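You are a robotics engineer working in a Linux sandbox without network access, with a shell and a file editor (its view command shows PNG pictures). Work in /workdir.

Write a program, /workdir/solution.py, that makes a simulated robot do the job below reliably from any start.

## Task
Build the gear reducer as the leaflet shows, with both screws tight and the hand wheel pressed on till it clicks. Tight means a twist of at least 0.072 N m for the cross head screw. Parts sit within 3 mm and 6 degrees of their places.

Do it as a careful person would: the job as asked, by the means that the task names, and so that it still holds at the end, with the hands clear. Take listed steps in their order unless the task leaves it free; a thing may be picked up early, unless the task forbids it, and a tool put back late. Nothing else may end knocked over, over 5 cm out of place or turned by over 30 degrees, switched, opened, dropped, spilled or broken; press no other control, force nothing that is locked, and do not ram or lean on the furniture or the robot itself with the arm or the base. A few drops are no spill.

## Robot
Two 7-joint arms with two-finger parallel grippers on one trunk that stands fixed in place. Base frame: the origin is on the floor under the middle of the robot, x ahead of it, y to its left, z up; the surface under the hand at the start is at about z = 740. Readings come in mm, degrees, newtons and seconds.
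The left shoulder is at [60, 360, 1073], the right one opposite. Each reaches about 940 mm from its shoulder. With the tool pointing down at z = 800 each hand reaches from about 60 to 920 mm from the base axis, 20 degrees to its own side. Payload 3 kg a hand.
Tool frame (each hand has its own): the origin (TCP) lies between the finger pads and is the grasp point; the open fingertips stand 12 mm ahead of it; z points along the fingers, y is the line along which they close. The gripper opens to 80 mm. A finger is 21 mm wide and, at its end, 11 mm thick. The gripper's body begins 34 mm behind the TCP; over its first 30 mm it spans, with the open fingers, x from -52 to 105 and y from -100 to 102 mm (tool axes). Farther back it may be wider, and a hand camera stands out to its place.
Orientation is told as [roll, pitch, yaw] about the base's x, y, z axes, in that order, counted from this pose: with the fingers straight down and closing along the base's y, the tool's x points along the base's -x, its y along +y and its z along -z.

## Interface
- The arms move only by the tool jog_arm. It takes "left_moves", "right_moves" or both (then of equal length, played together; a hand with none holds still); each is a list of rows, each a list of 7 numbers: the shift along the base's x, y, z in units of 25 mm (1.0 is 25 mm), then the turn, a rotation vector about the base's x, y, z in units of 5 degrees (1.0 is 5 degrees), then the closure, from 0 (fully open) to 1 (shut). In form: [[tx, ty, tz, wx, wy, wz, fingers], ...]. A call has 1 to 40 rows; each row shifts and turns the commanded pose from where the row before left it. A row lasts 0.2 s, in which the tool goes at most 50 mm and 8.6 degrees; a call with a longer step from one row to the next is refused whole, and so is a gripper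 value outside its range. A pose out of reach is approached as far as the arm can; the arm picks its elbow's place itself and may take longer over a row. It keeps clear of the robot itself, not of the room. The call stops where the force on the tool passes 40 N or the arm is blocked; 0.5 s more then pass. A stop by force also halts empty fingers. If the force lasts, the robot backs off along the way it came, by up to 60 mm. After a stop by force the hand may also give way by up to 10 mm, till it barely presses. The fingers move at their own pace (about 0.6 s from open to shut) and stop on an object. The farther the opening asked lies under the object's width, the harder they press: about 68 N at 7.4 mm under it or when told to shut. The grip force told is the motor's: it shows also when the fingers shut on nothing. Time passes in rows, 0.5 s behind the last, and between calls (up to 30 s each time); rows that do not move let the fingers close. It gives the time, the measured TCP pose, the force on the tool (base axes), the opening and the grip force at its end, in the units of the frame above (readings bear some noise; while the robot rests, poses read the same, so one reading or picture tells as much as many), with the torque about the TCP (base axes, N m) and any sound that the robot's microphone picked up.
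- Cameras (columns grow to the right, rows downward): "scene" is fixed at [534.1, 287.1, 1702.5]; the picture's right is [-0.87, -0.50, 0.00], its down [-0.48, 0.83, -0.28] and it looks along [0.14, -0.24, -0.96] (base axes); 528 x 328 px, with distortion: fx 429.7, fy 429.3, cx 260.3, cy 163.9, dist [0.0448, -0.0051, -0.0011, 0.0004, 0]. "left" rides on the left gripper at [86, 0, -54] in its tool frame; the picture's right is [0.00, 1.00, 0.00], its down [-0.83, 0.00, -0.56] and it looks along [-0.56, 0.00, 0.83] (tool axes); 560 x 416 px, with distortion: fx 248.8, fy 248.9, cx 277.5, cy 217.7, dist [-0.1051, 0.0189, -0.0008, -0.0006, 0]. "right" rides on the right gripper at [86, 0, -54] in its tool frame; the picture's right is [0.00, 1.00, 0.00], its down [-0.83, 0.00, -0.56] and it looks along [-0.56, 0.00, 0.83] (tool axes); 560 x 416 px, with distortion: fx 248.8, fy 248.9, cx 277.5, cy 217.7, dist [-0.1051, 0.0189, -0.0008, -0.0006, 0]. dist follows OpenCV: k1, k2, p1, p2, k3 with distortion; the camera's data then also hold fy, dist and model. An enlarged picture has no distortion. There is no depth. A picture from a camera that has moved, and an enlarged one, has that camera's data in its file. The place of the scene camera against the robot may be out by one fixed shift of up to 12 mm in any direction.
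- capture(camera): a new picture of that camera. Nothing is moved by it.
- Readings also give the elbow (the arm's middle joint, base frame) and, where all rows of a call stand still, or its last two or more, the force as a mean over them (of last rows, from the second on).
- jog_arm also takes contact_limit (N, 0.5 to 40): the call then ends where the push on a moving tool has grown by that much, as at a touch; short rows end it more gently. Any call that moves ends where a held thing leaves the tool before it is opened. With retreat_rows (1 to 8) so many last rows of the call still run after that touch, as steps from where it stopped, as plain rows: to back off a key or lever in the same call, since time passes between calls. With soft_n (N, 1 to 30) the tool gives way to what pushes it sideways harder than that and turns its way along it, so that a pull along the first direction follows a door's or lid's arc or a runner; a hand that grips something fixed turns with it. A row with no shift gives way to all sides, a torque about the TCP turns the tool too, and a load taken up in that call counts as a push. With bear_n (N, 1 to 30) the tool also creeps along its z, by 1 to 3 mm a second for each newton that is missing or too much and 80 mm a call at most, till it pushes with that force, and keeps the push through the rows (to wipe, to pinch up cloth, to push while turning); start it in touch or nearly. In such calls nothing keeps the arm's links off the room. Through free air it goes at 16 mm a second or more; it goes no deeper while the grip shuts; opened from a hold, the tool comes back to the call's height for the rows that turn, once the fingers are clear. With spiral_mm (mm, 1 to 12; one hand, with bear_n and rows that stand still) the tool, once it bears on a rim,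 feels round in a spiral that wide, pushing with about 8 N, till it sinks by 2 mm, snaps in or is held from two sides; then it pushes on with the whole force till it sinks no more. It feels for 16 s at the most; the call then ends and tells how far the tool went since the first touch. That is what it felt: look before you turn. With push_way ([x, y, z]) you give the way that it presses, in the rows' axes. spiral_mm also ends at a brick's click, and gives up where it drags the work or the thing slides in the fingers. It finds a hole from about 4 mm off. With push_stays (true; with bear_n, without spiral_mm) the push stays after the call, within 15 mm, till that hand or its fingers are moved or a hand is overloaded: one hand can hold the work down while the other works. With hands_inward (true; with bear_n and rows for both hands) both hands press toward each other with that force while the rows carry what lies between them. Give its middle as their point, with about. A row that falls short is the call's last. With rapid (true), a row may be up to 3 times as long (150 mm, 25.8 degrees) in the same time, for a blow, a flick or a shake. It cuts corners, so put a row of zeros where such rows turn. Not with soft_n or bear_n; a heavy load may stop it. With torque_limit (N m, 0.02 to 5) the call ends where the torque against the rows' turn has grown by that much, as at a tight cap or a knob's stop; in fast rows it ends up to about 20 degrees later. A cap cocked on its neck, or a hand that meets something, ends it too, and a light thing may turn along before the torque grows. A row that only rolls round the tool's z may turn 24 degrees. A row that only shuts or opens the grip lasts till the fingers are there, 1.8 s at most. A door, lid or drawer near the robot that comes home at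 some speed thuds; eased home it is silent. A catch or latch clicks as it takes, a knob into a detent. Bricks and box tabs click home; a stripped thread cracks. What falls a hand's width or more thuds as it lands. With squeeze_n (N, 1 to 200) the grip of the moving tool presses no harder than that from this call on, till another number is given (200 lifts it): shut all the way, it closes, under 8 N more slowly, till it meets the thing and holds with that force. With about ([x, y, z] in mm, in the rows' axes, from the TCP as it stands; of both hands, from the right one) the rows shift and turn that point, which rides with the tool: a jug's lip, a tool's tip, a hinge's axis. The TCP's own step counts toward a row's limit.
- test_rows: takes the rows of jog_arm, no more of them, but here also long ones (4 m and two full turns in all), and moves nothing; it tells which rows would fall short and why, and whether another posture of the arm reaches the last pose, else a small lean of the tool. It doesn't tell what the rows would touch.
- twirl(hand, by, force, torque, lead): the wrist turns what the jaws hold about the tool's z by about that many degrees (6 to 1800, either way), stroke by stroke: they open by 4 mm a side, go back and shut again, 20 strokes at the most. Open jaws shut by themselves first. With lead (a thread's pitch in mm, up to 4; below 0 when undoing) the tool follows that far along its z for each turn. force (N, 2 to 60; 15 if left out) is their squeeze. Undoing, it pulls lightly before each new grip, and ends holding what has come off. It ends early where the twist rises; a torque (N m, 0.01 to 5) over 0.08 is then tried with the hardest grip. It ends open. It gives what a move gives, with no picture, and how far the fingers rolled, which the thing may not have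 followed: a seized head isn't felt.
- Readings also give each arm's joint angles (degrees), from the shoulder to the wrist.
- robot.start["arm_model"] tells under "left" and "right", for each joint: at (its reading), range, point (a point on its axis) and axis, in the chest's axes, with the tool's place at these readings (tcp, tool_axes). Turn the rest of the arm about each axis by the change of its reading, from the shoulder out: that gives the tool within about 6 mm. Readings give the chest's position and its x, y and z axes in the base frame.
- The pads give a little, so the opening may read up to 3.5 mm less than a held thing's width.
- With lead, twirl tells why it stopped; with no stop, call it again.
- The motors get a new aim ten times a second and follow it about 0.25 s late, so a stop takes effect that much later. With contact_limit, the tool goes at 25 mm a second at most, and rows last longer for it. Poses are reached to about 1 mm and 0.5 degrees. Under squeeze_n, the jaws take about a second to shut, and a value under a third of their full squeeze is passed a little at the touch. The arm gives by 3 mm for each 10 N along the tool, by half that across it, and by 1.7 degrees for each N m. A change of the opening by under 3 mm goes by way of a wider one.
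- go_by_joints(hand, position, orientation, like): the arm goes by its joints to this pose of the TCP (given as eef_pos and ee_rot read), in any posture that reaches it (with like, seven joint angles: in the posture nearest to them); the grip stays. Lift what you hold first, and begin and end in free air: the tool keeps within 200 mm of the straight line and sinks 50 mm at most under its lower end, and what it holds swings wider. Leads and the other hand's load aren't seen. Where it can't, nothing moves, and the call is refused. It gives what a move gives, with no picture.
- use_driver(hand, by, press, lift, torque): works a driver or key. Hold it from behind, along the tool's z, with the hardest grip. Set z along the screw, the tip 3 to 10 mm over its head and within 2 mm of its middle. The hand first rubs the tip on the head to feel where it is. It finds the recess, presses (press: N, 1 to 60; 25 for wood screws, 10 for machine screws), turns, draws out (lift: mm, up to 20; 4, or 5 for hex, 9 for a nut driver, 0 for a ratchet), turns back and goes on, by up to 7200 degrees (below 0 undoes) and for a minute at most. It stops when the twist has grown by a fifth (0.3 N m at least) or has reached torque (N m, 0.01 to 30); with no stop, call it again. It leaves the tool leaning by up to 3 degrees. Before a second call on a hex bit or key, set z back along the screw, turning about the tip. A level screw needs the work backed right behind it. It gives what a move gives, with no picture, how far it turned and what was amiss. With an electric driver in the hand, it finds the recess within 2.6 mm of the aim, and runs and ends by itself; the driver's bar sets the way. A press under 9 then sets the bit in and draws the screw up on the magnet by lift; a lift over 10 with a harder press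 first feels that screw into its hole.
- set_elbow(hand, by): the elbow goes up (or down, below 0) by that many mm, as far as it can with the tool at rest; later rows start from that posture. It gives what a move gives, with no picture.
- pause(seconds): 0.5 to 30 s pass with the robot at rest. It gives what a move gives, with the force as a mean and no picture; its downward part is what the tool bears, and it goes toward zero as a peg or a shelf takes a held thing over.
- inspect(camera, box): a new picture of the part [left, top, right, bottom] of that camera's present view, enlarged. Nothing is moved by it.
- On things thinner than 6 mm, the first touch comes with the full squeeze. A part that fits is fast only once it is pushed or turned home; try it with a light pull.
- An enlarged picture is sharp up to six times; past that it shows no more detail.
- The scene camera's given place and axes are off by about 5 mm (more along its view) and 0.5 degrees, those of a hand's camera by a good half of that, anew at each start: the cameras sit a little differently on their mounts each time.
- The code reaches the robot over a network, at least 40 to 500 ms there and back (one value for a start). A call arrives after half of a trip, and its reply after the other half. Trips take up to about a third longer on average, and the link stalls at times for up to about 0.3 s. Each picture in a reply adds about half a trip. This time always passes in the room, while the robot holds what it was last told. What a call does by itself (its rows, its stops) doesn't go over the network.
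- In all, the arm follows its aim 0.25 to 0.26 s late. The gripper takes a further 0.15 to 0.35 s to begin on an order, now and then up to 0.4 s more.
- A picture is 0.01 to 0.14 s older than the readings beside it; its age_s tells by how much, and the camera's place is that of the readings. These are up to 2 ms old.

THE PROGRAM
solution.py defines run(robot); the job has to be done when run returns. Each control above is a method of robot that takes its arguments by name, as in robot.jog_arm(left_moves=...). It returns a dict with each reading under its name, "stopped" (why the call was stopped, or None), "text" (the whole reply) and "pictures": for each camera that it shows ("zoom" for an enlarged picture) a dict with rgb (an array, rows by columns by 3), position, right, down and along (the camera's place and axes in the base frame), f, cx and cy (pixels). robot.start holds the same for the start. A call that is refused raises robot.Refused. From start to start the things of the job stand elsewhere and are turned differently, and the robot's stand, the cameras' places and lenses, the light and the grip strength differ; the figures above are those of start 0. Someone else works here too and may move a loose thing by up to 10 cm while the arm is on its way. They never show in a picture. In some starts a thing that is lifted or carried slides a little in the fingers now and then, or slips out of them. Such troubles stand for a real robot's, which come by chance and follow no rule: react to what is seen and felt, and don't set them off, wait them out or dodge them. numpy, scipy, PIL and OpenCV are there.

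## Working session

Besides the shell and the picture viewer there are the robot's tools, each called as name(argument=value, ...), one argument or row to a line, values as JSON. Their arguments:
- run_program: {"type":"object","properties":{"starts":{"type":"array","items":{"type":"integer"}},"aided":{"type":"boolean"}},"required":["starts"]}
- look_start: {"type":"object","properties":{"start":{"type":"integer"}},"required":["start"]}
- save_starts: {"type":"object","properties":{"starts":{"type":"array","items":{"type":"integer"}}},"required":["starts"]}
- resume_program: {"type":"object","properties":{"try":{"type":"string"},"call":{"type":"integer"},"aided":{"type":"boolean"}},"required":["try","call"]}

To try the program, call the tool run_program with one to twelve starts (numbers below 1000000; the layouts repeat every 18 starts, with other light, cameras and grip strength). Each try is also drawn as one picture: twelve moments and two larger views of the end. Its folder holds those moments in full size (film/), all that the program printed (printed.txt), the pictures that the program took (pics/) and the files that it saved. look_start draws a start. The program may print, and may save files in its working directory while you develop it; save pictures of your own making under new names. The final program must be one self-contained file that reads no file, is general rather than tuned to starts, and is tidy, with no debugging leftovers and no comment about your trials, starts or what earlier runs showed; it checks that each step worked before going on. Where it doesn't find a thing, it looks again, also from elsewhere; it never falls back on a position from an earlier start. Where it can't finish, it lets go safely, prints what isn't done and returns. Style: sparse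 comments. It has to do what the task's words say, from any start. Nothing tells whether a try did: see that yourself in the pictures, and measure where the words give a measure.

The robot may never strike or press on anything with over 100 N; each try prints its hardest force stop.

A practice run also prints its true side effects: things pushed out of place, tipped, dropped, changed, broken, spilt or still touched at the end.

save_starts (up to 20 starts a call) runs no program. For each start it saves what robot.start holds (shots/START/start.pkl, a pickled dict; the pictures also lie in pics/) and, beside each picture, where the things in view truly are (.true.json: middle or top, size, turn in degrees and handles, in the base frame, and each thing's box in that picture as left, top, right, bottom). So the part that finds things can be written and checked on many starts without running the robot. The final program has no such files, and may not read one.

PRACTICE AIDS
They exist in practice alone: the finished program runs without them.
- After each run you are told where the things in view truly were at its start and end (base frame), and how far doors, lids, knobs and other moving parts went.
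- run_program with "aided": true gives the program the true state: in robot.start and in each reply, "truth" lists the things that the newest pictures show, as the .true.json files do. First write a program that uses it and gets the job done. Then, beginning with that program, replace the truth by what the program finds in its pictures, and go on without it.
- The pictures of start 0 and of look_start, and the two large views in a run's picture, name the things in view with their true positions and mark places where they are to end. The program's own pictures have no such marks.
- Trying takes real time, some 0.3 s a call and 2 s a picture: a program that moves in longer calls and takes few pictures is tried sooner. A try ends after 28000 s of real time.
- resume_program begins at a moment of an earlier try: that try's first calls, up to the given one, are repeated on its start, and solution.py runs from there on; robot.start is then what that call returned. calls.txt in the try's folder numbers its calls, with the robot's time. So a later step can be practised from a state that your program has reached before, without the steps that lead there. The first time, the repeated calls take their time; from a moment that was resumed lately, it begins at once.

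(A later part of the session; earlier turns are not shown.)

```bash
cd /workdir && cat src/b_parts.py src/c_arm.py
```

```text
# ---------------------------------------------------------------- the kit

PLATE, POST_TOP, FLANGE_TOP = 13.6, 59.0, 21.3
AXLES = (-46.3, -6.0, 34.3)
POSTS = (-80.0, 80.0)
HOLDER_SLOTS = (-86.0, -43.0, 0.0, 43.0, 86.0)


def teeth(count, phase):
    """Outline of an involute gear of module 2."""
    radii = np.array([count - 2.5, count - 0.7, count + 0.7, count + 2.0])
    roll = np.arccos(np.minimum(1, count * np.cos(np.radians(20)) / radii))
    half = np.degrees((np.pi / 2 - 0.05) / count + 0.0149 - np.tan(roll) + roll)
    return np.concatenate([polar(np.r_[radii, radii[::-1]], np.r_[-half, half[::-1]] + (k + phase) * 360 / count)
                           for k in range(count)])


def bore(radius, chamfer, low, high, at=(0, 0)):
    return Round([(low, radius + chamfer), (low + chamfer, radius), (high - chamfer, radius),
                  (high, radius + chamfer)], at)


def flat(outline, z, at=(0, 0)):
    return Prism(outline, z, z, at, levels=[z], uprights=False)


def gear_shape(wheels, height):
    bodies = [Prism(teeth(count, phase), low, high, uprights=False) for count, phase, low, high in wheels]
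    bodies.append(Round([(bodies[-1].high, 9.5), (height - 0.4, 9.5), (height, 9.1)], rims=[0, 2]))
    return Shape(bodies, [Prism(hexagon(10.8, 30), 0, height, uprights=False)], pitch=0.8)


def shaft_shape(length):
    return Shape([Round([(0, 3), (1, 4), (12, 4)], rims=[0, 1]), Prism(hexagon(10, 30), 12, 49),
                  Round([(49, 4), (length - 1, 4), (length, 3)], rims=[1, 2])], pitch=0.6)


class Grip:
    """A place on a part's axis for the pads: its height, its width, and how far ahead of the TCP it best lies."""

    def __init__(self, height, width, ahead):
        self.point, self.width, self.ahead = np.array([0.0, 0.0, height]), width, ahead


class Kind:
    """A sort of part. It stands on its origin, looks the same after a turn by the period, and can rest at
    the given tilts. Its first grip is the usual one; spins tells at which turns the pads fit, and how badly."""

    def __init__(self, name, shape, grips=(), rests=(0,), period=0, spins=None):
        self.name, self.shape, self.rests, self.period = name, shape, np.array(rests), period
        self.grips, self.spins = [Grip(*grip) for grip in grips], spins or dict.fromkeys(range(0, 360, 10), 0)
        points = np.concatenate([shape.edges(np.array(eye))[0] for eye in ([900, 0, 0], [0, 900, 0])])
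        self.height, self.radius = points[:, 2].max(), np.hypot(*points[:, :2].T).max()
        steps = np.arange(-self.radius, self.radius, 2.5)
        levels = {z for body in shape.bodies for z in (body.low + 0.01, body.high - 0.01)}
        faces = np.array(list(itertools.product(steps, steps, levels)))
        points = np.concatenate([points, faces[shape.contains(faces) & (faces[:, 2] > (0 if grips else 1))]])
        self.cloud = points[np.unique(np.rint(points / 2.2), axis=0, return_index=True)[1]]
        self.middle = np.array([0.0, 0.0, self.height / 2])
        self.size = np.hypot(2 * self.radius, self.height)
        self.seen_at = 14.0 if period == 360 else self.height / 2
        self.turns = [0] if period in (0, 360) else np.arange(0, period, 3.0 if period > 60 else 6.0)
        self.grain = np.clip(min(self.size / 22, self.radius / 4), 0.7, 2.5)
        if period == 360:
            self.sketch = Shape(shape.bodies, shape.holes, shape.marks, self.grain)
            self.attitudes = [frame(turn=rot([0, pitch, 0]) @ rot([roll, 0, 0]))
                              for pitch in (-30, -15, 0, 15, 30) for roll in (0, 30, -30, 90, -90, 180)]
        else:
            self.sketch = Shape([*map(rounded, shape.bodies)], [*map(rounded, shape.holes)], pitch=0.7 * self.grain)
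            self.attitudes = [frame(turn=rot([0, tilt, 0])) for tilt in range(0, 181, 15)]


def rounded(body):
    if isinstance(body, Round):
        return body
    radius = np.percentile(body.reach, 70)
    return Round([(body.low, radius), (body.high, radius)])


BASE = Kind("base", Shape(
    [Prism(rectangle(192, 60), 0, PLATE, levels=[PLATE], uprights=False),
     *[Round([(PLATE, 7), (POST_TOP - 0.4, 7), (POST_TOP, 6.6)], (x, 0), rims=[2]) for x in POSTS]],
    [*[bore(6.95, 0.8, -1, PLATE, (x, 0)) for x in AXLES], *[bore(2.4, 0.6, 45, POST_TOP, (x, 0)) for x in POSTS]],
    [flat(rectangle(30.6, 7.5), PLATE, (AXLES[0], -22.7))], pitch=1.5), period=360)
HOLDER = Kind("holder", Shape([Prism(rectangle(210, 50), 0, 16)], pitch=2.0), period=360)
REST = Kind("bridge rest", Shape(
    [Prism(rectangle(134, 40), 0, 3), *[Prism(rectangle(10, 38), 3, 14, (x, 0)) for x in (-62, 62)]], pitch=2.0),
    period=180)
BUSH = Kind("bush", Shape(
    [Round([(0, 6.3), (0.6, 6.9), (9, 6.9), (9, 9.6), (9.4, 10), (16.3, 10), (16.7, 9.6)], rims=[0, 1, 4, 5, 6])],
    [bore(4.25, 0.8, 0, 16.7)], pitch=0.5), [(13, 20, 9), (4.5, 13.8, 9)], (0, 80, 180))
FLATS = {spin: 0 if spin % 60 else 8 for spin in range(0, 360, 30)}
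INPUT_SHAFT = Kind("input shaft", shaft_shape(78), [(44, 10, 4), (62, 8, 6)], [90], 60, FLATS)
SHORT_SHAFT = Kind("short shaft", shaft_shape(60), [(42, 10, 3)], [90], 60, FLATS)
SPACER = Kind("spacer", Shape(
    [Round([(0, 9.1), (0.4, 9.5), (13.1, 9.5), (13.5, 9.1)])], [bore(6.2, 0.8, 0, 13.5)], pitch=0.5),
    [(9, 19, 7)], (0, 90))
DOUBLE_GEAR = Kind("double gear", gear_shape([(26, 0.5, 0, 10), (14, 0, 10, 24)], 35),
                   [(30.5, 19, 7.5), (17, 31.5, 7), (5, 55.5, 7)], (0, 110, 180), 180)
PINION = Kind("pinion", gear_shape([(14, 0, 0, 10)], 35), [(29.5, 19, 6), (20, 19, 6), (5, 31.5, 7)],
              (0, 100, 180), 180)
OUTPUT_GEAR = Kind("output gear", gear_shape([(26, 0.5, 0, 10)], 21.75), [(17, 19, 7), (5, 55.5, 7)],
                   (0, 90, 150), 180)
BRIDGE = Kind("bridge", Shape(
    [Prism(rectangle(179.5, 25.6), 0, 8)],
    [*[bore(4.3, 1.2, 0, 8, (x, 0)) for x in AXLES], *[bore(2.75, 1.2, 0, 8, (x, 0)) for x in POSTS]],
    [flat(rectangle(31, 5.5), 8, (AXLES[0], -9.8))]), [(4, 26, 4)], (0, 180), 360, {0: 0, 180: 0})
SCREW = Kind("screw", Shape(
    [Round([(0, 2), (0.5, 2.5), (12, 2.5), (12, 4.5), (15.15, 4.5), (16, 3.65)], rims=[0, 3, 4, 5])],
    [Round([(13, 0.1), (16, 2.9)], rims=[1])], pitch=0.3), [(14, 9, 7.5)], (80, 180))
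SOCKET = Shape([], marks=[flat(hexagon(10.8, 30), 0)], pitch=0.4)
WHEEL = Kind("hand wheel", Shape(
    [Round([(0, 14.8), (16.2, 14.8), (18, 13.1)])], [bore(4, 0.8, 0, 14)], pitch=0.6),
    [(10, 30, 5)], (0, 90, 180))

GEARS = (DOUBLE_GEAR, PINION, OUTPUT_GEAR)
SHAFTS = (INPUT_SHAFT, SHORT_SHAFT)

# Logarithms of lightness, red over green and blue over green, each against the bare table.
COLOURS = {BASE: (0.22, 0.02, 0.03), HOLDER: (-0.4, 0.01, 0.04), BRIDGE: (-0.32, -0.22, 0.41),
           BUSH: (-0.28, 0.31, -0.3), SPACER: (-0.85, 0.02, 0.01), PINION: (-0.3, 0.18, -0.72),
           DOUBLE_GEAR: (0.14, 0.04, -0.02), OUTPUT_GEAR: (-0.48, -0.38, -0.25), WHEEL: (-0.44, 0.75, -0.02),
           INPUT_SHAFT: (-0.85, 0.02, 0.02), SHORT_SHAFT: (-0.1, 0.02, 0.035), SCREW: (-0.1, 0.02, 0.035)}


class Seat:
    """Where a part belongs on the base, how far it travels once it has entered, the ways it may be turned,
    the shaft that keys it, the gear that it has to mesh with, and how much of the way it may slide by itself."""

    def __init__(self, x, z, entry, turns=range(0, 360, 10), shaft=None, mesh=None, drop=0.0):
        self.place, self.entry, self.turns = np.array([x, 0, z]), entry, turns
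        self.shaft, self.mesh, self.drop = shaft, mesh, drop

    @property
    def local(self):
        return frame(self.place, yaw_of(self.shaft.local) if self.shaft and self.shaft.known else 0)


class Part:
    """One thing of the kit. Its pose is counted from the part it rides on, and is None while not known."""

    def __init__(self, kind, pose=None, host=None, seat=None):
        self.kind, self.local, self.host, self.seat = kind, pose, host, seat
        self.last_seen, self.handy, self.misses, self.failures = None, False, 0, []

    @property
    def known(self):
        return self.local is not None and (self.host is None or self.host.known)

    def forget(self):
        if self.known:
            self.last_seen = self.pose
        self.local = self.host = None
        self.handy = False

    @property
    def pose(self):
        return self.local if self.host is None else self.host.pose @ self.local

    @pose.setter
    def pose(self, pose):
        self.local = pose if self.host is None else inv(self.host.pose) @ pose

    @property
    def middle(self):
        return carry(self.pose, self.kind.middle)

    def doubt(self, tools):
        """A cost for poses of the hand that are like those that have failed with this part."""
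        alike = [(np.abs(tools - failed) < [0.2, 0.2, 0.2, 15]).all((-2, -1)) for failed in self.failures]
        return 10 * np.sum(alike, 0)


# ---------------------------------------------------------------- the hand

WRIST = 207.0
MOUNT = frame([86, 0, -54], np.array([[0, 1, 0], [-0.827, 0, -0.5622], [-0.5622, 0, 0.827]]).T)


def finger_edges(opening):
    """The edges of fingers and palm that the hand's own camera sees, in the tool frame."""
    strokes = [((8.6, 9.4, -4.9), (8.6, 9.4, 8.7)), ((8.6, 14.3, -4.9), (8.6, 14.3, 8.7)),
               ((8.6, 1, 9.66), (8.6, 13.3, 9.66)), ((-9.3, 1, -5.2), (-9.3, 6.5, -5.2)),
               ((7.6, 8, -5.9), (-8.3, 8, -5.9)), ((10.15, 17.4, -10.35), (10.15, 25.2, -22.35)),
               ((-10.35, 11, -10.35), (-10.35, 17.3, -22.35))]
    both = [(np.array(pair) + [0, opening / 2, 0]) * [1, side, 1] for pair in strokes for side in (-1, 1)]
    return Shape([], marks=[Strokes([*both, ((16.65, -45, -35.1), (16.65, 45, -35.1))])], pitch=0.7)


@functools.lru_cache
def hand_boxes(opening):
    """Rows of (low, high) corners in the tool frame: the two fingers first, then the rest of the hand."""
    finger = np.array([[[-9, 0, -6], [9, 14, 12]], [[-10.5, 8, -15], [10.5, 21, -6]],
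                       [[-10.5, 12, -35], [10.5, 27, -15]]]) + [0, opening / 2, 0]
    rest = [[[-33, -104, -55], [33, 104, -33.5]], [[-42, -104, -130], [42, 104, -55]],
            [[-53, -22, -130], [-20, 22, -43.5]], [[68, -26, -130], [102, 26, -52]],
            [[42, -65, -130], [75, 65, -62]], [[33, -30, -130], [107, 30, -62]]]
    return np.concatenate([finger, np.sort(finger * [1, -1, 1], axis=1), rest])


class Hand:
    """The hand as something that hides things from a camera."""

    def __init__(self, opening):
        self.boxes = np.concatenate([hand_boxes(opening)[:6], [[[-18, -102, -70], [18, 102, -34]]]])
        self.boxes[[0, 3], 1, 2] = 10

    def contains(self, points):
        return np.any([((points > low) & (points < high)).all(-1) for low, high in self.boxes], 0)


CORNERS = np.array([[i, j, k] for i in (0, 1) for j in (0, 1) for k in (0, 1)])


def clearance(tool, boxes, cloud, least=15.0):
    """The least distance from the boxes of a hand at that pose to the points, if it is under the one given."""
    x, y, z = local = tool[:3, :3].T @ cloud.T - (tool[:3, 3] @ tool[:3, :3])[:, None]
    for low, high in boxes:
        (x0, y0, z0), (x1, y1, z1) = low - least, high + least
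        near = local[:, (x > x0) & (x < x1) & (y > y0) & (y < y1) & (z > z0) & (z < z1)]
        if near.size:
            outside = np.maximum(np.maximum(low[:, None] - near, near - high[:, None]), 0)
            least = min(least, np.sqrt((outside ** 2).sum(0).min()))
        if least == 0:
            break
    return least


def lowest(tool, boxes):
    return (tool[..., 2, :3] @ boxes[:, CORNERS, [0, 1, 2]].reshape(-1, 3).T).min(-1) + tool[..., 2, 3]


class Trouble(Exception):
    """A step did not go as it should."""


def tool_turn(yaw, pitch=0.0, roll=0.0):
    return Rotation.from_euler("xyz", [roll, pitch, yaw], degrees=True).as_matrix() @ DOWNWARD


def tool_heading(pose):
    return np.degrees(np.arctan2(-pose[..., 1, 0] - pose[..., 0, 1], pose[..., 1, 1] - pose[..., 0, 0]))


def tool_lean(pose):
    """The rotation vector that follows a tool's heading."""
    lean = np.array([pose[1, 2], -pose[0, 2], 0])
    return lean * np.degrees(np.arctan2(norm(lean), -pose[2, 2])) / max(norm(lean), 1e-9)


def wrist_clear(pose):
    return pose[..., 2, 3] - WRIST * pose[..., 2, 2] > TABLE + 112


class Arm:
    def __init__(self, robot, name):
        self.robot, self.name, self.side = robot, name, 1 if name == "left" else -1
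        self.shoulder = np.array([60.0, 360.0 * self.side, 1073.0])
        self.reply = robot.start
        self.lens = robot.start["pictures"][name]
        self.pose, self.samples = self.measured(), 1
        self.closure = 0.0
        self.mount = MOUNT
        self.heard = ""
        self.part = self.hold = self.grip = None
        self.tries = 0

    def reading(self, what):
        return np.array(self.reply[f"{self.name}_{what}"], float)

    def measured(self):
        roll, pitch, yaw = self.reading("ee_rot")
        return frame(self.reading("eef_pos"), tool_turn(yaw, pitch, roll))

    @property
    def opening(self):
        return float(self.reading("opening"))

    @property
    def loaded(self):
        return self.part is not None and self.opening > self.grip.width / 2

    def bearing(self, pose):
        return np.degrees(np.arctan2(pose[..., 1, 3] - self.shoulder[1], pose[..., 0, 3] - self.shoulder[0]))

    def twist(self, pose):
        """About what the last joint would read at that pose."""
        return wrap(self.side * (tool_heading(pose) - self.bearing(pose)) + 45) - 45

    def spare_reach(self, pose):
        axis = pose[..., :3, 2]
        wrist = pose[..., :3, 3] - WRIST * axis - self.shoulder
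        along = (wrist * axis).sum(-1)
        return 719 - np.hypot(np.sqrt((wrist ** 2).sum(-1) - along ** 2) - 88, along)

    def strain(self, pose):
        """How awkward poses are for the arm; without end for those that it can't take."""
        spare, wound = self.spare_reach(pose), np.abs(self.twist(pose) + 47)
        possible = (np.minimum(spare, self.spare_reach(raised(pose, 70))) > 5) & (wound < 147) & wrist_clear(pose)
        return np.where(possible, np.maximum(0, 20 - spare) / 5 + np.maximum(0, wound - 100) / 30, np.inf)

    def take_reply(self, reply, goal=None):
        """Readings are noisy, so the told pose is kept and drawn slowly toward them while they agree."""
        self.reply = reply
        self.heard += str(reply.get("heard") or "")
        measured = self.measured()
        if goal is not None and not reply["stopped"]:
            off = difference(measured, goal)
            load = norm(self.reading("force"))
            if norm(off[:3]) < 4 + 2.5 / self.samples + 0.35 * load and norm(off[3:]) < 1.5 + 0.1 * load:
                if load < 2 and norm(difference(goal, self.pose)) > 3:
                    self.samples = min(self.samples + 1, 8)
                    goal = nudged(goal, off / self.samples)
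                self.pose = goal
                return True
        self.pose, self.samples = measured, 1
        return False

    def follow(self, poses, **options):
        """Runs through the poses, one a row; tells whether the last was reached."""
        for first in range(0, len(poses), 40):
            chain = [self.pose, *poses[first:first + 40]]
            rows = [[*map(float, difference(b, a) / [25, 25, 25, 5, 5, 5]), float(self.closure)]
                    for a, b in zip(chain, chain[1:])]
            if not self.take_reply(self.robot.jog_arm(**{f"{self.name}_moves": rows}, **options), chain[-1]):
                return False
        return True

    def line(self, start, goal, pace=35.0, ease=True):
        """Poses along a straight line; the wrist turns the way that its range allows."""
        yaw_a, lean_a, lean_b = tool_heading(start), tool_lean(start), tool_lean(goal)
        swing = self.side * (self.twist(goal) - self.twist(start)) + self.bearing(goal) - self.bearing(start)
        shift = goal[:3, 3] - start[:3, 3]
        rows = max(norm(shift) / pace, (abs(swing) + norm(lean_b - lean_a)) / min(7.5, pace / 2))
        speed = np.ones(max(1, int(np.ceil(rows))))
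        if ease and rows > 0.6:
            speed = np.r_[0.4, speed, 0.4]
        return [frame(start[:3, 3] + s * shift, rot(lean_a + s * (lean_b - lean_a)) @ tool_turn(yaw_a + s * swing))
                for s in np.cumsum(speed) / speed.sum()]

    def move(self, *goals, pace=35.0, **options):
        poses = [self.pose]
        for goal in goals:
            poses += self.line(poses[-1], goal, pace, ease="contact_limit" not in options)
        return self.follow(poses[1:], **options)

    def go(self, *goals, pace=35.0):
        """A move through free air."""
        before = [self.pose, *goals][-2]
        arrived = self.move(*goals, pace=pace)
        if not (arrived or self.reply["stopped"]) and norm(difference(self.pose, goals[-1])) < 15:
            arrived = self.move(goals[-1], pace=pace)
        if self.part is not None and not self.loaded:
            raise Trouble(f"the {self.part.kind.name} slipped out of the fingers")
        if norm(self.reading("force")) > 4.5 and norm(self.rest()) > 4.5:
            self.follow(self.line(self.pose, before, 8)[:4])
            raise Trouble(f"the {self.name} hand met something")
        if not arrived:
            raise Trouble(f"the {self.name} hand did not get where it was sent")

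    def rest(self, rows=3):
        self.follow([self.pose] * rows)
        return self.reading("force")

    def touch(self, depth, force, pace):
        """Goes straight down by that much at the most; tells whether something was met."""
        goal = raised(self.pose, -depth)
        if self.move(goal, pace=pace, contact_limit=force):
            return False
        self.pose = raised(goal, self.pose[2, 3] - goal[2, 3])
        return True

    def bear(self, force, rows=8, wiggle=0.0, spiral=0):
        """Presses straight down with that force and gives way to the sides; the held part may be wiggled."""
        part = self.pose @ inv(self.hold)
        turns = wiggle * np.sin(np.arange(1, rows + 1) * 4 * np.pi / rows)
        self.follow([part @ frame(turn=turn) @ self.hold for turn in turns], bear_n=force, push_way=[0, 0, -1],
                    **{"spiral_mm": spiral} if spiral else {"soft_n": 1})
        self.take_reply(self.reply)
        if not self.loaded:
            raise Trouble(f"the {self.part.kind.name} slipped out of the fingers")
        return self.reading("force")[2]

    def open_to(self, width):
        self.closure = float(np.clip(1 - width / 80, 0, 1))
        for _ in range(3):
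            self.follow([self.pose] * 3)
            if self.opening > width - 2:
                break

    def shut(self, force):
        self.closure = 1.0
        self.follow([self.pose] * 6, squeeze_n=force)

    def swivel(self, angle, step, **options):
        """Turns the hand about the upright through its TCP."""
        turns = np.linspace(0, angle, int(abs(angle) / step) + 2)[1:]
        return self.follow([nudged(self.pose, np.array([0, 0, 0, 0, 0, turn])) for turn in turns], **options)

    def look(self, point=None, size=None, pose=None):
        """A picture of this hand's camera; enlarged so that size mm round the point fill it."""
        camera = (self.pose if pose is None else pose) @ self.mount
        if point is None:
            return View(self.robot.capture(camera=self.name)["pictures"][self.name], camera)
        lens = self.lens
        x, y, depth = carry(inv(camera), point)
        squared = (x * x + y * y) / depth ** 2
        scale = lens["f"] / depth * (1 + lens["dist"][0] * squared + lens["dist"][1] * squared ** 2)
        full = np.array(lens["rgb"].shape[1::-1])
        half = np.clip(size * scale / full[1], 1 / 6.5, 1) * full / 2
        middle = np.clip([lens["cx"] + scale * x, lens["cy"] + scale * y], half, full - half)
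        box = [int(v) for v in np.rint(np.r_[middle - half, middle + half])]
        return View(self.robot.inspect(camera=self.name, box=box)["pictures"]["zoom"], camera)

    def calibrate(self):
        """Finds how the camera sits on the hand from a picture of the fingers."""
        view = self.look([0, 0, -8], 75, np.eye(4))
        edges = finger_edges(self.opening)
        guesses = [frame(self.mount[:3, 2] * depth) for depth in range(-18, 19, 3)]
        found = fit([view], edges, search(view, edges, guesses, 8, level=False)[0][1], [5, 5, 5, 0.4, 0.4, 0.4])
        note("calibrate", self.name, found.support, difference(found.pose, np.eye(4)), view=view, items=[(edges, found.pose)])
        if found.support > 0.75:
            self.mount = inv(found.pose) @ self.mount
        return found.support > 0.75
```

```bash
cd /workdir && cat src/d_cell.py
```

```text
# ---------------------------------------------------------------- the work place

WORK_AREA = np.array([[540.0, -564.0], [1100.0, 660.0]])
GRID = np.stack(np.meshgrid(*[np.arange(low, high, 4.0) for low, high in WORK_AREA.T], indexing="ij"), -1)


class Cell:
    """What is known of the table, and how the hands get about on it."""

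    def __init__(self, robot):
        self.arms = [Arm(robot, "left"), Arm(robot, "right")]
        self.base, self.holder = Part(BASE), Part(HOLDER)
        bushes = [Part(BUSH, seat=Seat(x, PLATE - 9, 9)) for x in AXLES]
        shafts = [Part(kind, frame([slot, 0, 4]), self.holder, Seat(x, FLANGE_TOP - 12, 12))
                  for kind, slot, x in zip((INPUT_SHAFT, SHORT_SHAFT, SHORT_SHAFT), HOLDER_SLOTS, AXLES)]
        keyed = range(0, 360, 60)
        double = Part(DOUBLE_GEAR, seat=Seat(AXLES[1], FLANGE_TOP, 48, keyed, shafts[1]))
        spacer = Part(SPACER, seat=Seat(AXLES[2], FLANGE_TOP, 48, drop=3))
        pinion = Part(PINION, seat=Seat(AXLES[0], FLANGE_TOP, 66, keyed, shafts[0], (double, (26, 0.5), (14, 0))))
        output = Part(OUTPUT_GEAR, seat=Seat(AXLES[2], FLANGE_TOP + SPACER.height, 35, keyed, shafts[2],
                                             (double, (14, 0), (26, 0.5))))
        bridge = Part(BRIDGE, seat=Seat(0, POST_TOP, 29, [0]))
        screws = [Part(SCREW, frame([slot, 0, 9]), self.holder, Seat(x, POST_TOP - 1, 9, drop=1.5))
                  for slot, x in zip(HOLDER_SLOTS[3:], POSTS)]
        wheel = Part(WHEEL, seat=Seat(AXLES[0], FLANGE_TOP + 52, 14))
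        self.kit = [*bushes, *shafts, spacer, double, pinion, output, bridge, *screws, wheel]
        self.parts = [self.base, self.holder, *sorted(self.kit, key=lambda part: -part.kind.size)]
        self.floor_plan = np.zeros(GRID.shape[:2], int)
        self.clutter = np.zeros((0, 3))

    def every(self, kind):
        return [part for part in self.parts if part.kind is kind]

    def holding(self, part):
        return next((arm for arm in self.arms if arm.part is part), None)

    def group(self, host, without=()):
        """The part with all that rides on it, as one shape."""
        riders = [(part.kind.shape, part.local) for part in self.parts if part.host is host and part not in without]
        return Group([(host.kind.shape, np.eye(4)), *riders]) if riders else host.kind.shape

    def others(self, point, radius, without=()):
        return [part for part in self.parts if part.known and part not in without
                and norm((part.middle - point)[:2]) < radius + part.kind.size / 2]

    def cloud(self, point, radius, without=()):
        clouds = [carry(part.pose, part.kind.cloud) for part in self.others(point, radius, without)]
        cloud = np.concatenate([self.clutter, *clouds])
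        return cloud[np.hypot(*(cloud - point)[:, :2].T) < radius]

    def scene(self, arm, point, without=()):
        """What may hide things near the point from that hand's camera."""
        near = [(part.kind.shape, part.pose) for part in self.others(point, 60, without)]
        held = [(arm.part.kind.shape, arm.pose @ inv(arm.hold))] if arm.loaded else []
        return [(Hand(arm.opening), arm.pose), *held, *near]

    def park(self, arm):
        goal = frame([430, 450 * arm.side, 960], tool_turn(0))
        if norm(difference(goal, arm.pose)[:3]) > 20:
            self.fly(arm, goal)

    def travel(self, arm, goal):
        self.park(self.arms[self.arms[0] is arm])
        self.fly(arm, goal)

    def fly(self, arm, goal):
        """Up, across at the lowest height that clears everything, and down."""
        boxes = hand_boxes(max(arm.opening, 80 * (1 - arm.closure)))
        if arm.loaded:
            load = carry(inv(arm.hold), arm.part.kind.cloud)
            boxes = np.concatenate([boxes, [[load.min(0), load.max(0)]]])
        start = arm.pose
        way = difference(goal, start)
        cloud = self.cloud(start[:3, 3] + way[:3] / 2, norm(way[:2]) / 2 + 170)
        floor = TABLE + (42 if norm(way[:2]) > 25 or norm(way[3:]) > 20 else 0)
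        best = (-np.inf, [])
        for height in min(start[2, 3], goal[2, 3]) + np.arange(0, 170, 10):
            ends = [raised(pose, max(0, height - pose[2, 3])) for pose in (start, goal)]
            path = [ends[0], *arm.line(*ends, pace=12, ease=False)]
            room = min(min(clearance(pose, boxes, cloud), lowest(pose, boxes) - floor + 12) for pose in path)
            if room > best[0] + 1:
                best = (room, ends)
            if room > 12:
                break
        if best[0] < 1:
            raise Trouble(f"there is no free way for the {arm.name} hand")
        stops = [start, *best[1], goal]
        arm.go(*[b for a, b in zip(stops, stops[1:]) if norm(difference(a, b)) > 0.01])

    @staticmethod
    def crowding(tool, opening, cloud, target):
        """How awkward a pose of the hand is for the room round it and for the camera's view of the target."""
        boxes = hand_boxes(opening)
        floor = lowest(tool, boxes)
        cloud = cloud[cloud[:, 2] > floor - 0.8]
        gap = clearance(tool, boxes, cloud) if floor > TABLE else 0
        if gap < 1.5 or any(clearance(raised(tool, lift), boxes, cloud, 1.5) < 1.5 for lift in (12, 28)):
            return np.inf
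        way = carry(tool, MOUNT[:3, 3]) + 20 * UP - target
        along = (cloud - target) @ way / norm(way)
        aside = np.square(cloud[along > 14] - target).sum(1) - along[along > 14] ** 2
        return 20 / gap + (15 - np.sqrt(np.abs(aside).min(initial=225))) / 4

    def plan(self, part, rough=False, arms=None, pose=None, foresee=False):
        """A good (cost, arm, hold, grip) for taking the part to its seat, or roughly, only to set it down.
        With foresee, the gear train is counted as if it stood already."""
        kind, arms, pose = part.kind, arms or self.arms, part.pose if pose is None else pose
        seat = raised(self.base.pose @ part.seat.local, part.seat.drop)
        train = [carry(self.base.pose @ other.seat.local, other.kind.cloud) for other in self.kit[:self.kit.index(part)]]
        here = np.concatenate([self.cloud(carry(pose, kind.middle), 200, [part]), *train * foresee])
        there = self.cloud(seat[:3, 3], 200, [part])
        grips, penalties, pitches, styles = hold_styles(kind, rough)
        spins, misfits = map(np.array, zip(*kind.spins.items()))
        tools = pose @ np.array([frame(turn=spin) for spin in spins])[:, None] @ styles
        leans = np.abs(np.degrees(np.arcsin(np.clip(tools[..., 2, :2], -1, 1))))
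        costs = penalties + misfits[:, None] + part.doubt(tools) + leans[..., 1] / 2 + leans[..., 1] ** 2 / 40
        costs += np.maximum(leans[..., 0], abs(pitches) * (not rough)) / 3
        costs[lowest(tools, hand_boxes(20)) < TABLE + 0.1] = np.inf
        costs = np.array([costs + arm.strain(tools) + abs(arm.twist(tools) - arm.twist(arm.pose)) / 200
                          for arm in arms])

        @functools.cache
        def crowding_there(style, spin):
            goal = seat @ frame(turn=spin) @ styles[style]
            return self.crowding(goal, grips[style].width + 6, there, carry(seat, kind.middle)) + part.doubt(goal)

        @functools.cache
        def arrivals(arm, style, spins):
            goals = seat @ np.array([frame(turn=spin) for spin in spins]) @ styles[style]
            ends = [strain + (strain < np.inf and crowding_there(style, spin))
                    for strain, spin in zip(arm.strain(goals), spins)]
            return np.array(ends), arm.twist(goals)

        best = (np.inf, None, None, None)
        for number, turn, style in zip(*np.unravel_index(np.argsort(costs, axis=None), costs.shape)):
            cost, arm, spin, tool = costs[number, turn, style], arms[number], spins[turn], tools[turn, style]
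            if cost + 2.6 >= 0.8 * best[0]:
                break
            if rough:
                cost += 1.3
            else:
                ends, twists = arrivals(arm, style, tuple(sorted((spin + turn) % 360 for turn in part.seat.turns)))
                cost += (ends + abs(twists - arm.twist(tool)) / 200).min()
            if cost + 1.3 < best[0]:
                cost += self.crowding(tool, grips[style].width + 10, here, carry(pose, grips[style].point))
                if cost < best[0]:
                    best = (cost, arm, frame(turn=spin) @ styles[style], grips[style])
        return best

    def awkwardness(self, arm, part, hold, grip, goals):
        """What it costs the hand to bring the part, held so, to each of these poses."""
        cloud, tools = self.cloud(goals[0][:3, 3], 200, [part]), np.array(goals) @ hold
        costs = arm.strain(tools) + abs(arm.twist(tools) - arm.twist(arm.pose)) / 200 + part.doubt(tools)
        for i in np.flatnonzero(costs < np.inf):
            costs[i] += self.crowding(tools[i], grip.width + 6, cloud, carry(goals[i], part.kind.middle))
        return costs

    def landings(self, arm, part, hold, grip, near):
        """Some (cost, pose) for the part, held so, on free places of the table and as upright as can be."""
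        kind, yaw = part.kind, yaw_of(self.base.pose)
        things = cKDTree(np.r_[self.cloud(near, 2000, [part])[:, :2], GRID[self.floor_plan <= 0]])
        base = cKDTree(carry(self.base.pose, BASE.cloud)[:, :2])

        def cramped(points):
            room = things.query(points[..., :2])[0].min(-1)
            spare = np.minimum(room, base.query(points[..., :2])[0].min(-1) - 50)
            return np.where(room > 8, np.maximum(0, 70 - spare) ** 2 / 150, np.inf)

        points = GRID[::5, ::5].reshape(-1, 2)
        penalty = (cramped(points[:, None] + polar(np.linspace(-1, 1, 7) * kind.radius, yaw))
                   + np.abs(points[:, 0] - 660) / 14 + np.linalg.norm(points - near[:2], axis=1) / 80
                   + np.maximum(0, np.linalg.norm(points - arm.shoulder[:2], axis=1) - 720) / 5)
        spots = []
        for i in np.argsort(penalty)[:400]:
            if len(spots) < 10 and all(norm(points[i] - points[other]) > 50 for other in spots):
                spots.append(i)
        headings = np.arange(-45, 46, 15) if kind is BRIDGE else np.arange(0, 360, 15)
        releases, found = sorted(zip(*release_poses(kind, hold, grip)), key=lambda entry: entry[0])[:12], []
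        for i in spots:
            spot, best = frame([*points[i], TABLE], yaw), (np.inf, None)
            for cost, pose in releases:
                if cost + penalty[i] + 2 >= best[0]:
                    break
                goals = np.array([spot @ frame(turn=heading) @ pose for heading in headings])
                costs = cost + penalty[i] + self.awkwardness(arm, part, hold, grip, goals)
                costs += cramped(np.array([carry(goal, kind.cloud[::len(kind.cloud) // 40]) for goal in goals])) / 2
                # A lying part whose top points away could not be taken from that side.
                costs += 12 * np.maximum(0, goals[:, :2, 2] @ polar(1, arm.bearing(spot)))
                costs += (kind is BRIDGE) * abs(headings) / 10
                best = min(best, (costs.min(), goals[np.argmin(costs)]), key=lambda entry: entry[0])
            found += [best] * int(best[0] < np.inf)
        return sorted(found, key=lambda entry: entry[0])


def lying(kind, turns):
    """The poses of a part that touches level ground at the origin when it is turned so."""
    poses = np.tile(np.eye(4), (len(turns), 1, 1))
    poses[:, :3, :3] = turns
    poses[:, :3, 3] = -np.c_[(turns @ kind.middle)[:, :2], (turns[:, 2] @ kind.cloud.T).min(1)]
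    return poses


def settled(kind, pose, upright=7):
    """A part's pose without the small errors that resting on the table rules out."""
    turn = pose[:3, :3]
    if carry(pose, kind.cloud)[:, 2].min() > TABLE + 3:
        return pose
    if lean_of(pose) < upright:
        turn = rot([0, 0, yaw_of(pose)])
    elif kind is not BRIDGE:
        turn = turn @ rot([0, 0, wrap(np.degrees(np.arctan2(pose[2, 1], pose[2, 0])), 360 / len(kind.spins))])
    return shifted(lying(kind, turn[None])[0], [*carry(pose, kind.middle)[:2], TABLE])


def release_poses(kind, hold, grip):
    """Costs and poses for letting a part, held so, go on level ground; it is to come to rest upright if it can."""
    tilts, lean = np.arange(0, 181, 3), tool_lean(hold)
    rests = kind.rests[np.abs(tilts[:, None] - kind.rests).argmin(1)]
    poses = lying(kind, rot(-np.outer(tilts, lean / max(norm(lean), 1e-9))))
    tools = raised(poses @ hold, TABLE)
    free = (abs(tilts - rests) <= 24) & (lowest(tools, hand_boxes(grip.width + 6)) > TABLE + 0.1) & wrist_clear(tools)
    return (abs(tilts - rests) / 2 + (rests - kind.rests[0]) / 1.5)[free], poses[free]


@functools.cache
def hold_styles(kind, rough):
    """Ways to hold a part, but for the spin about its axis: grips, penalties, pitches and tool poses in the
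    part's frame. Rough ones only serve to set it down, and are the worse the less upright they can do so."""
    bridge, stands = kind is BRIDGE, 0 in kind.rests
    rolls = [0] if not rough else range(-24, 25, 3) if bridge else range(-12, 13, 6)
    offsets = [0] if not bridge else range(-72, 73, 18) if rough else (0, 18, -18, 36, -36)
    steepest = 176 if rough else 56 if stands else 80
    pitches = range(-32, 49, 8) if bridge else range(-steepest, steepest + 1, 8)
    found = []
    for grip in kind.grips[:1] if stands and not rough else kind.grips:
        depths = sorted({grip.ahead, *[depth for depth in (6, 7.5, 9, 10.5) if depth > grip.ahead]})
        sides = [0] if bridge else (0, 3, -3, 6, -6)
        for pitch, roll, offset, ahead, side in itertools.product(pitches, rolls, offsets, depths, sides):
            contact = ahead + grip.width / 2 * np.sin(np.radians(abs(roll)))
            if (roll and (side or contact > 11.5 or abs(pitch) > 50)) or (side and not pitch):
                continue
            penalty = abs(offset) / 8 + abs(side) / 3 + (ahead - grip.ahead) / 3 + 2 * (contact > 10)
            penalty += 6 * (grip is not kind.grips[0])
            turn = rot([roll, 0, 0]) @ tool_turn(0, pitch)
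            tool = frame(grip.point + [offset, 0, 0] - turn @ [side, 0, ahead], turn)
            if rough:
                penalty += release_poses(kind, tool, grip)[0].min(initial=np.inf) * 0.75
            if penalty < np.inf and clearance(tool, hand_boxes(grip.width + 5), kind.cloud, 0.5) == 0.5:
                found.append((grip, penalty, pitch, tool))
    grips, *columns = zip(*found)
    return grips, *map(np.array, columns)
```

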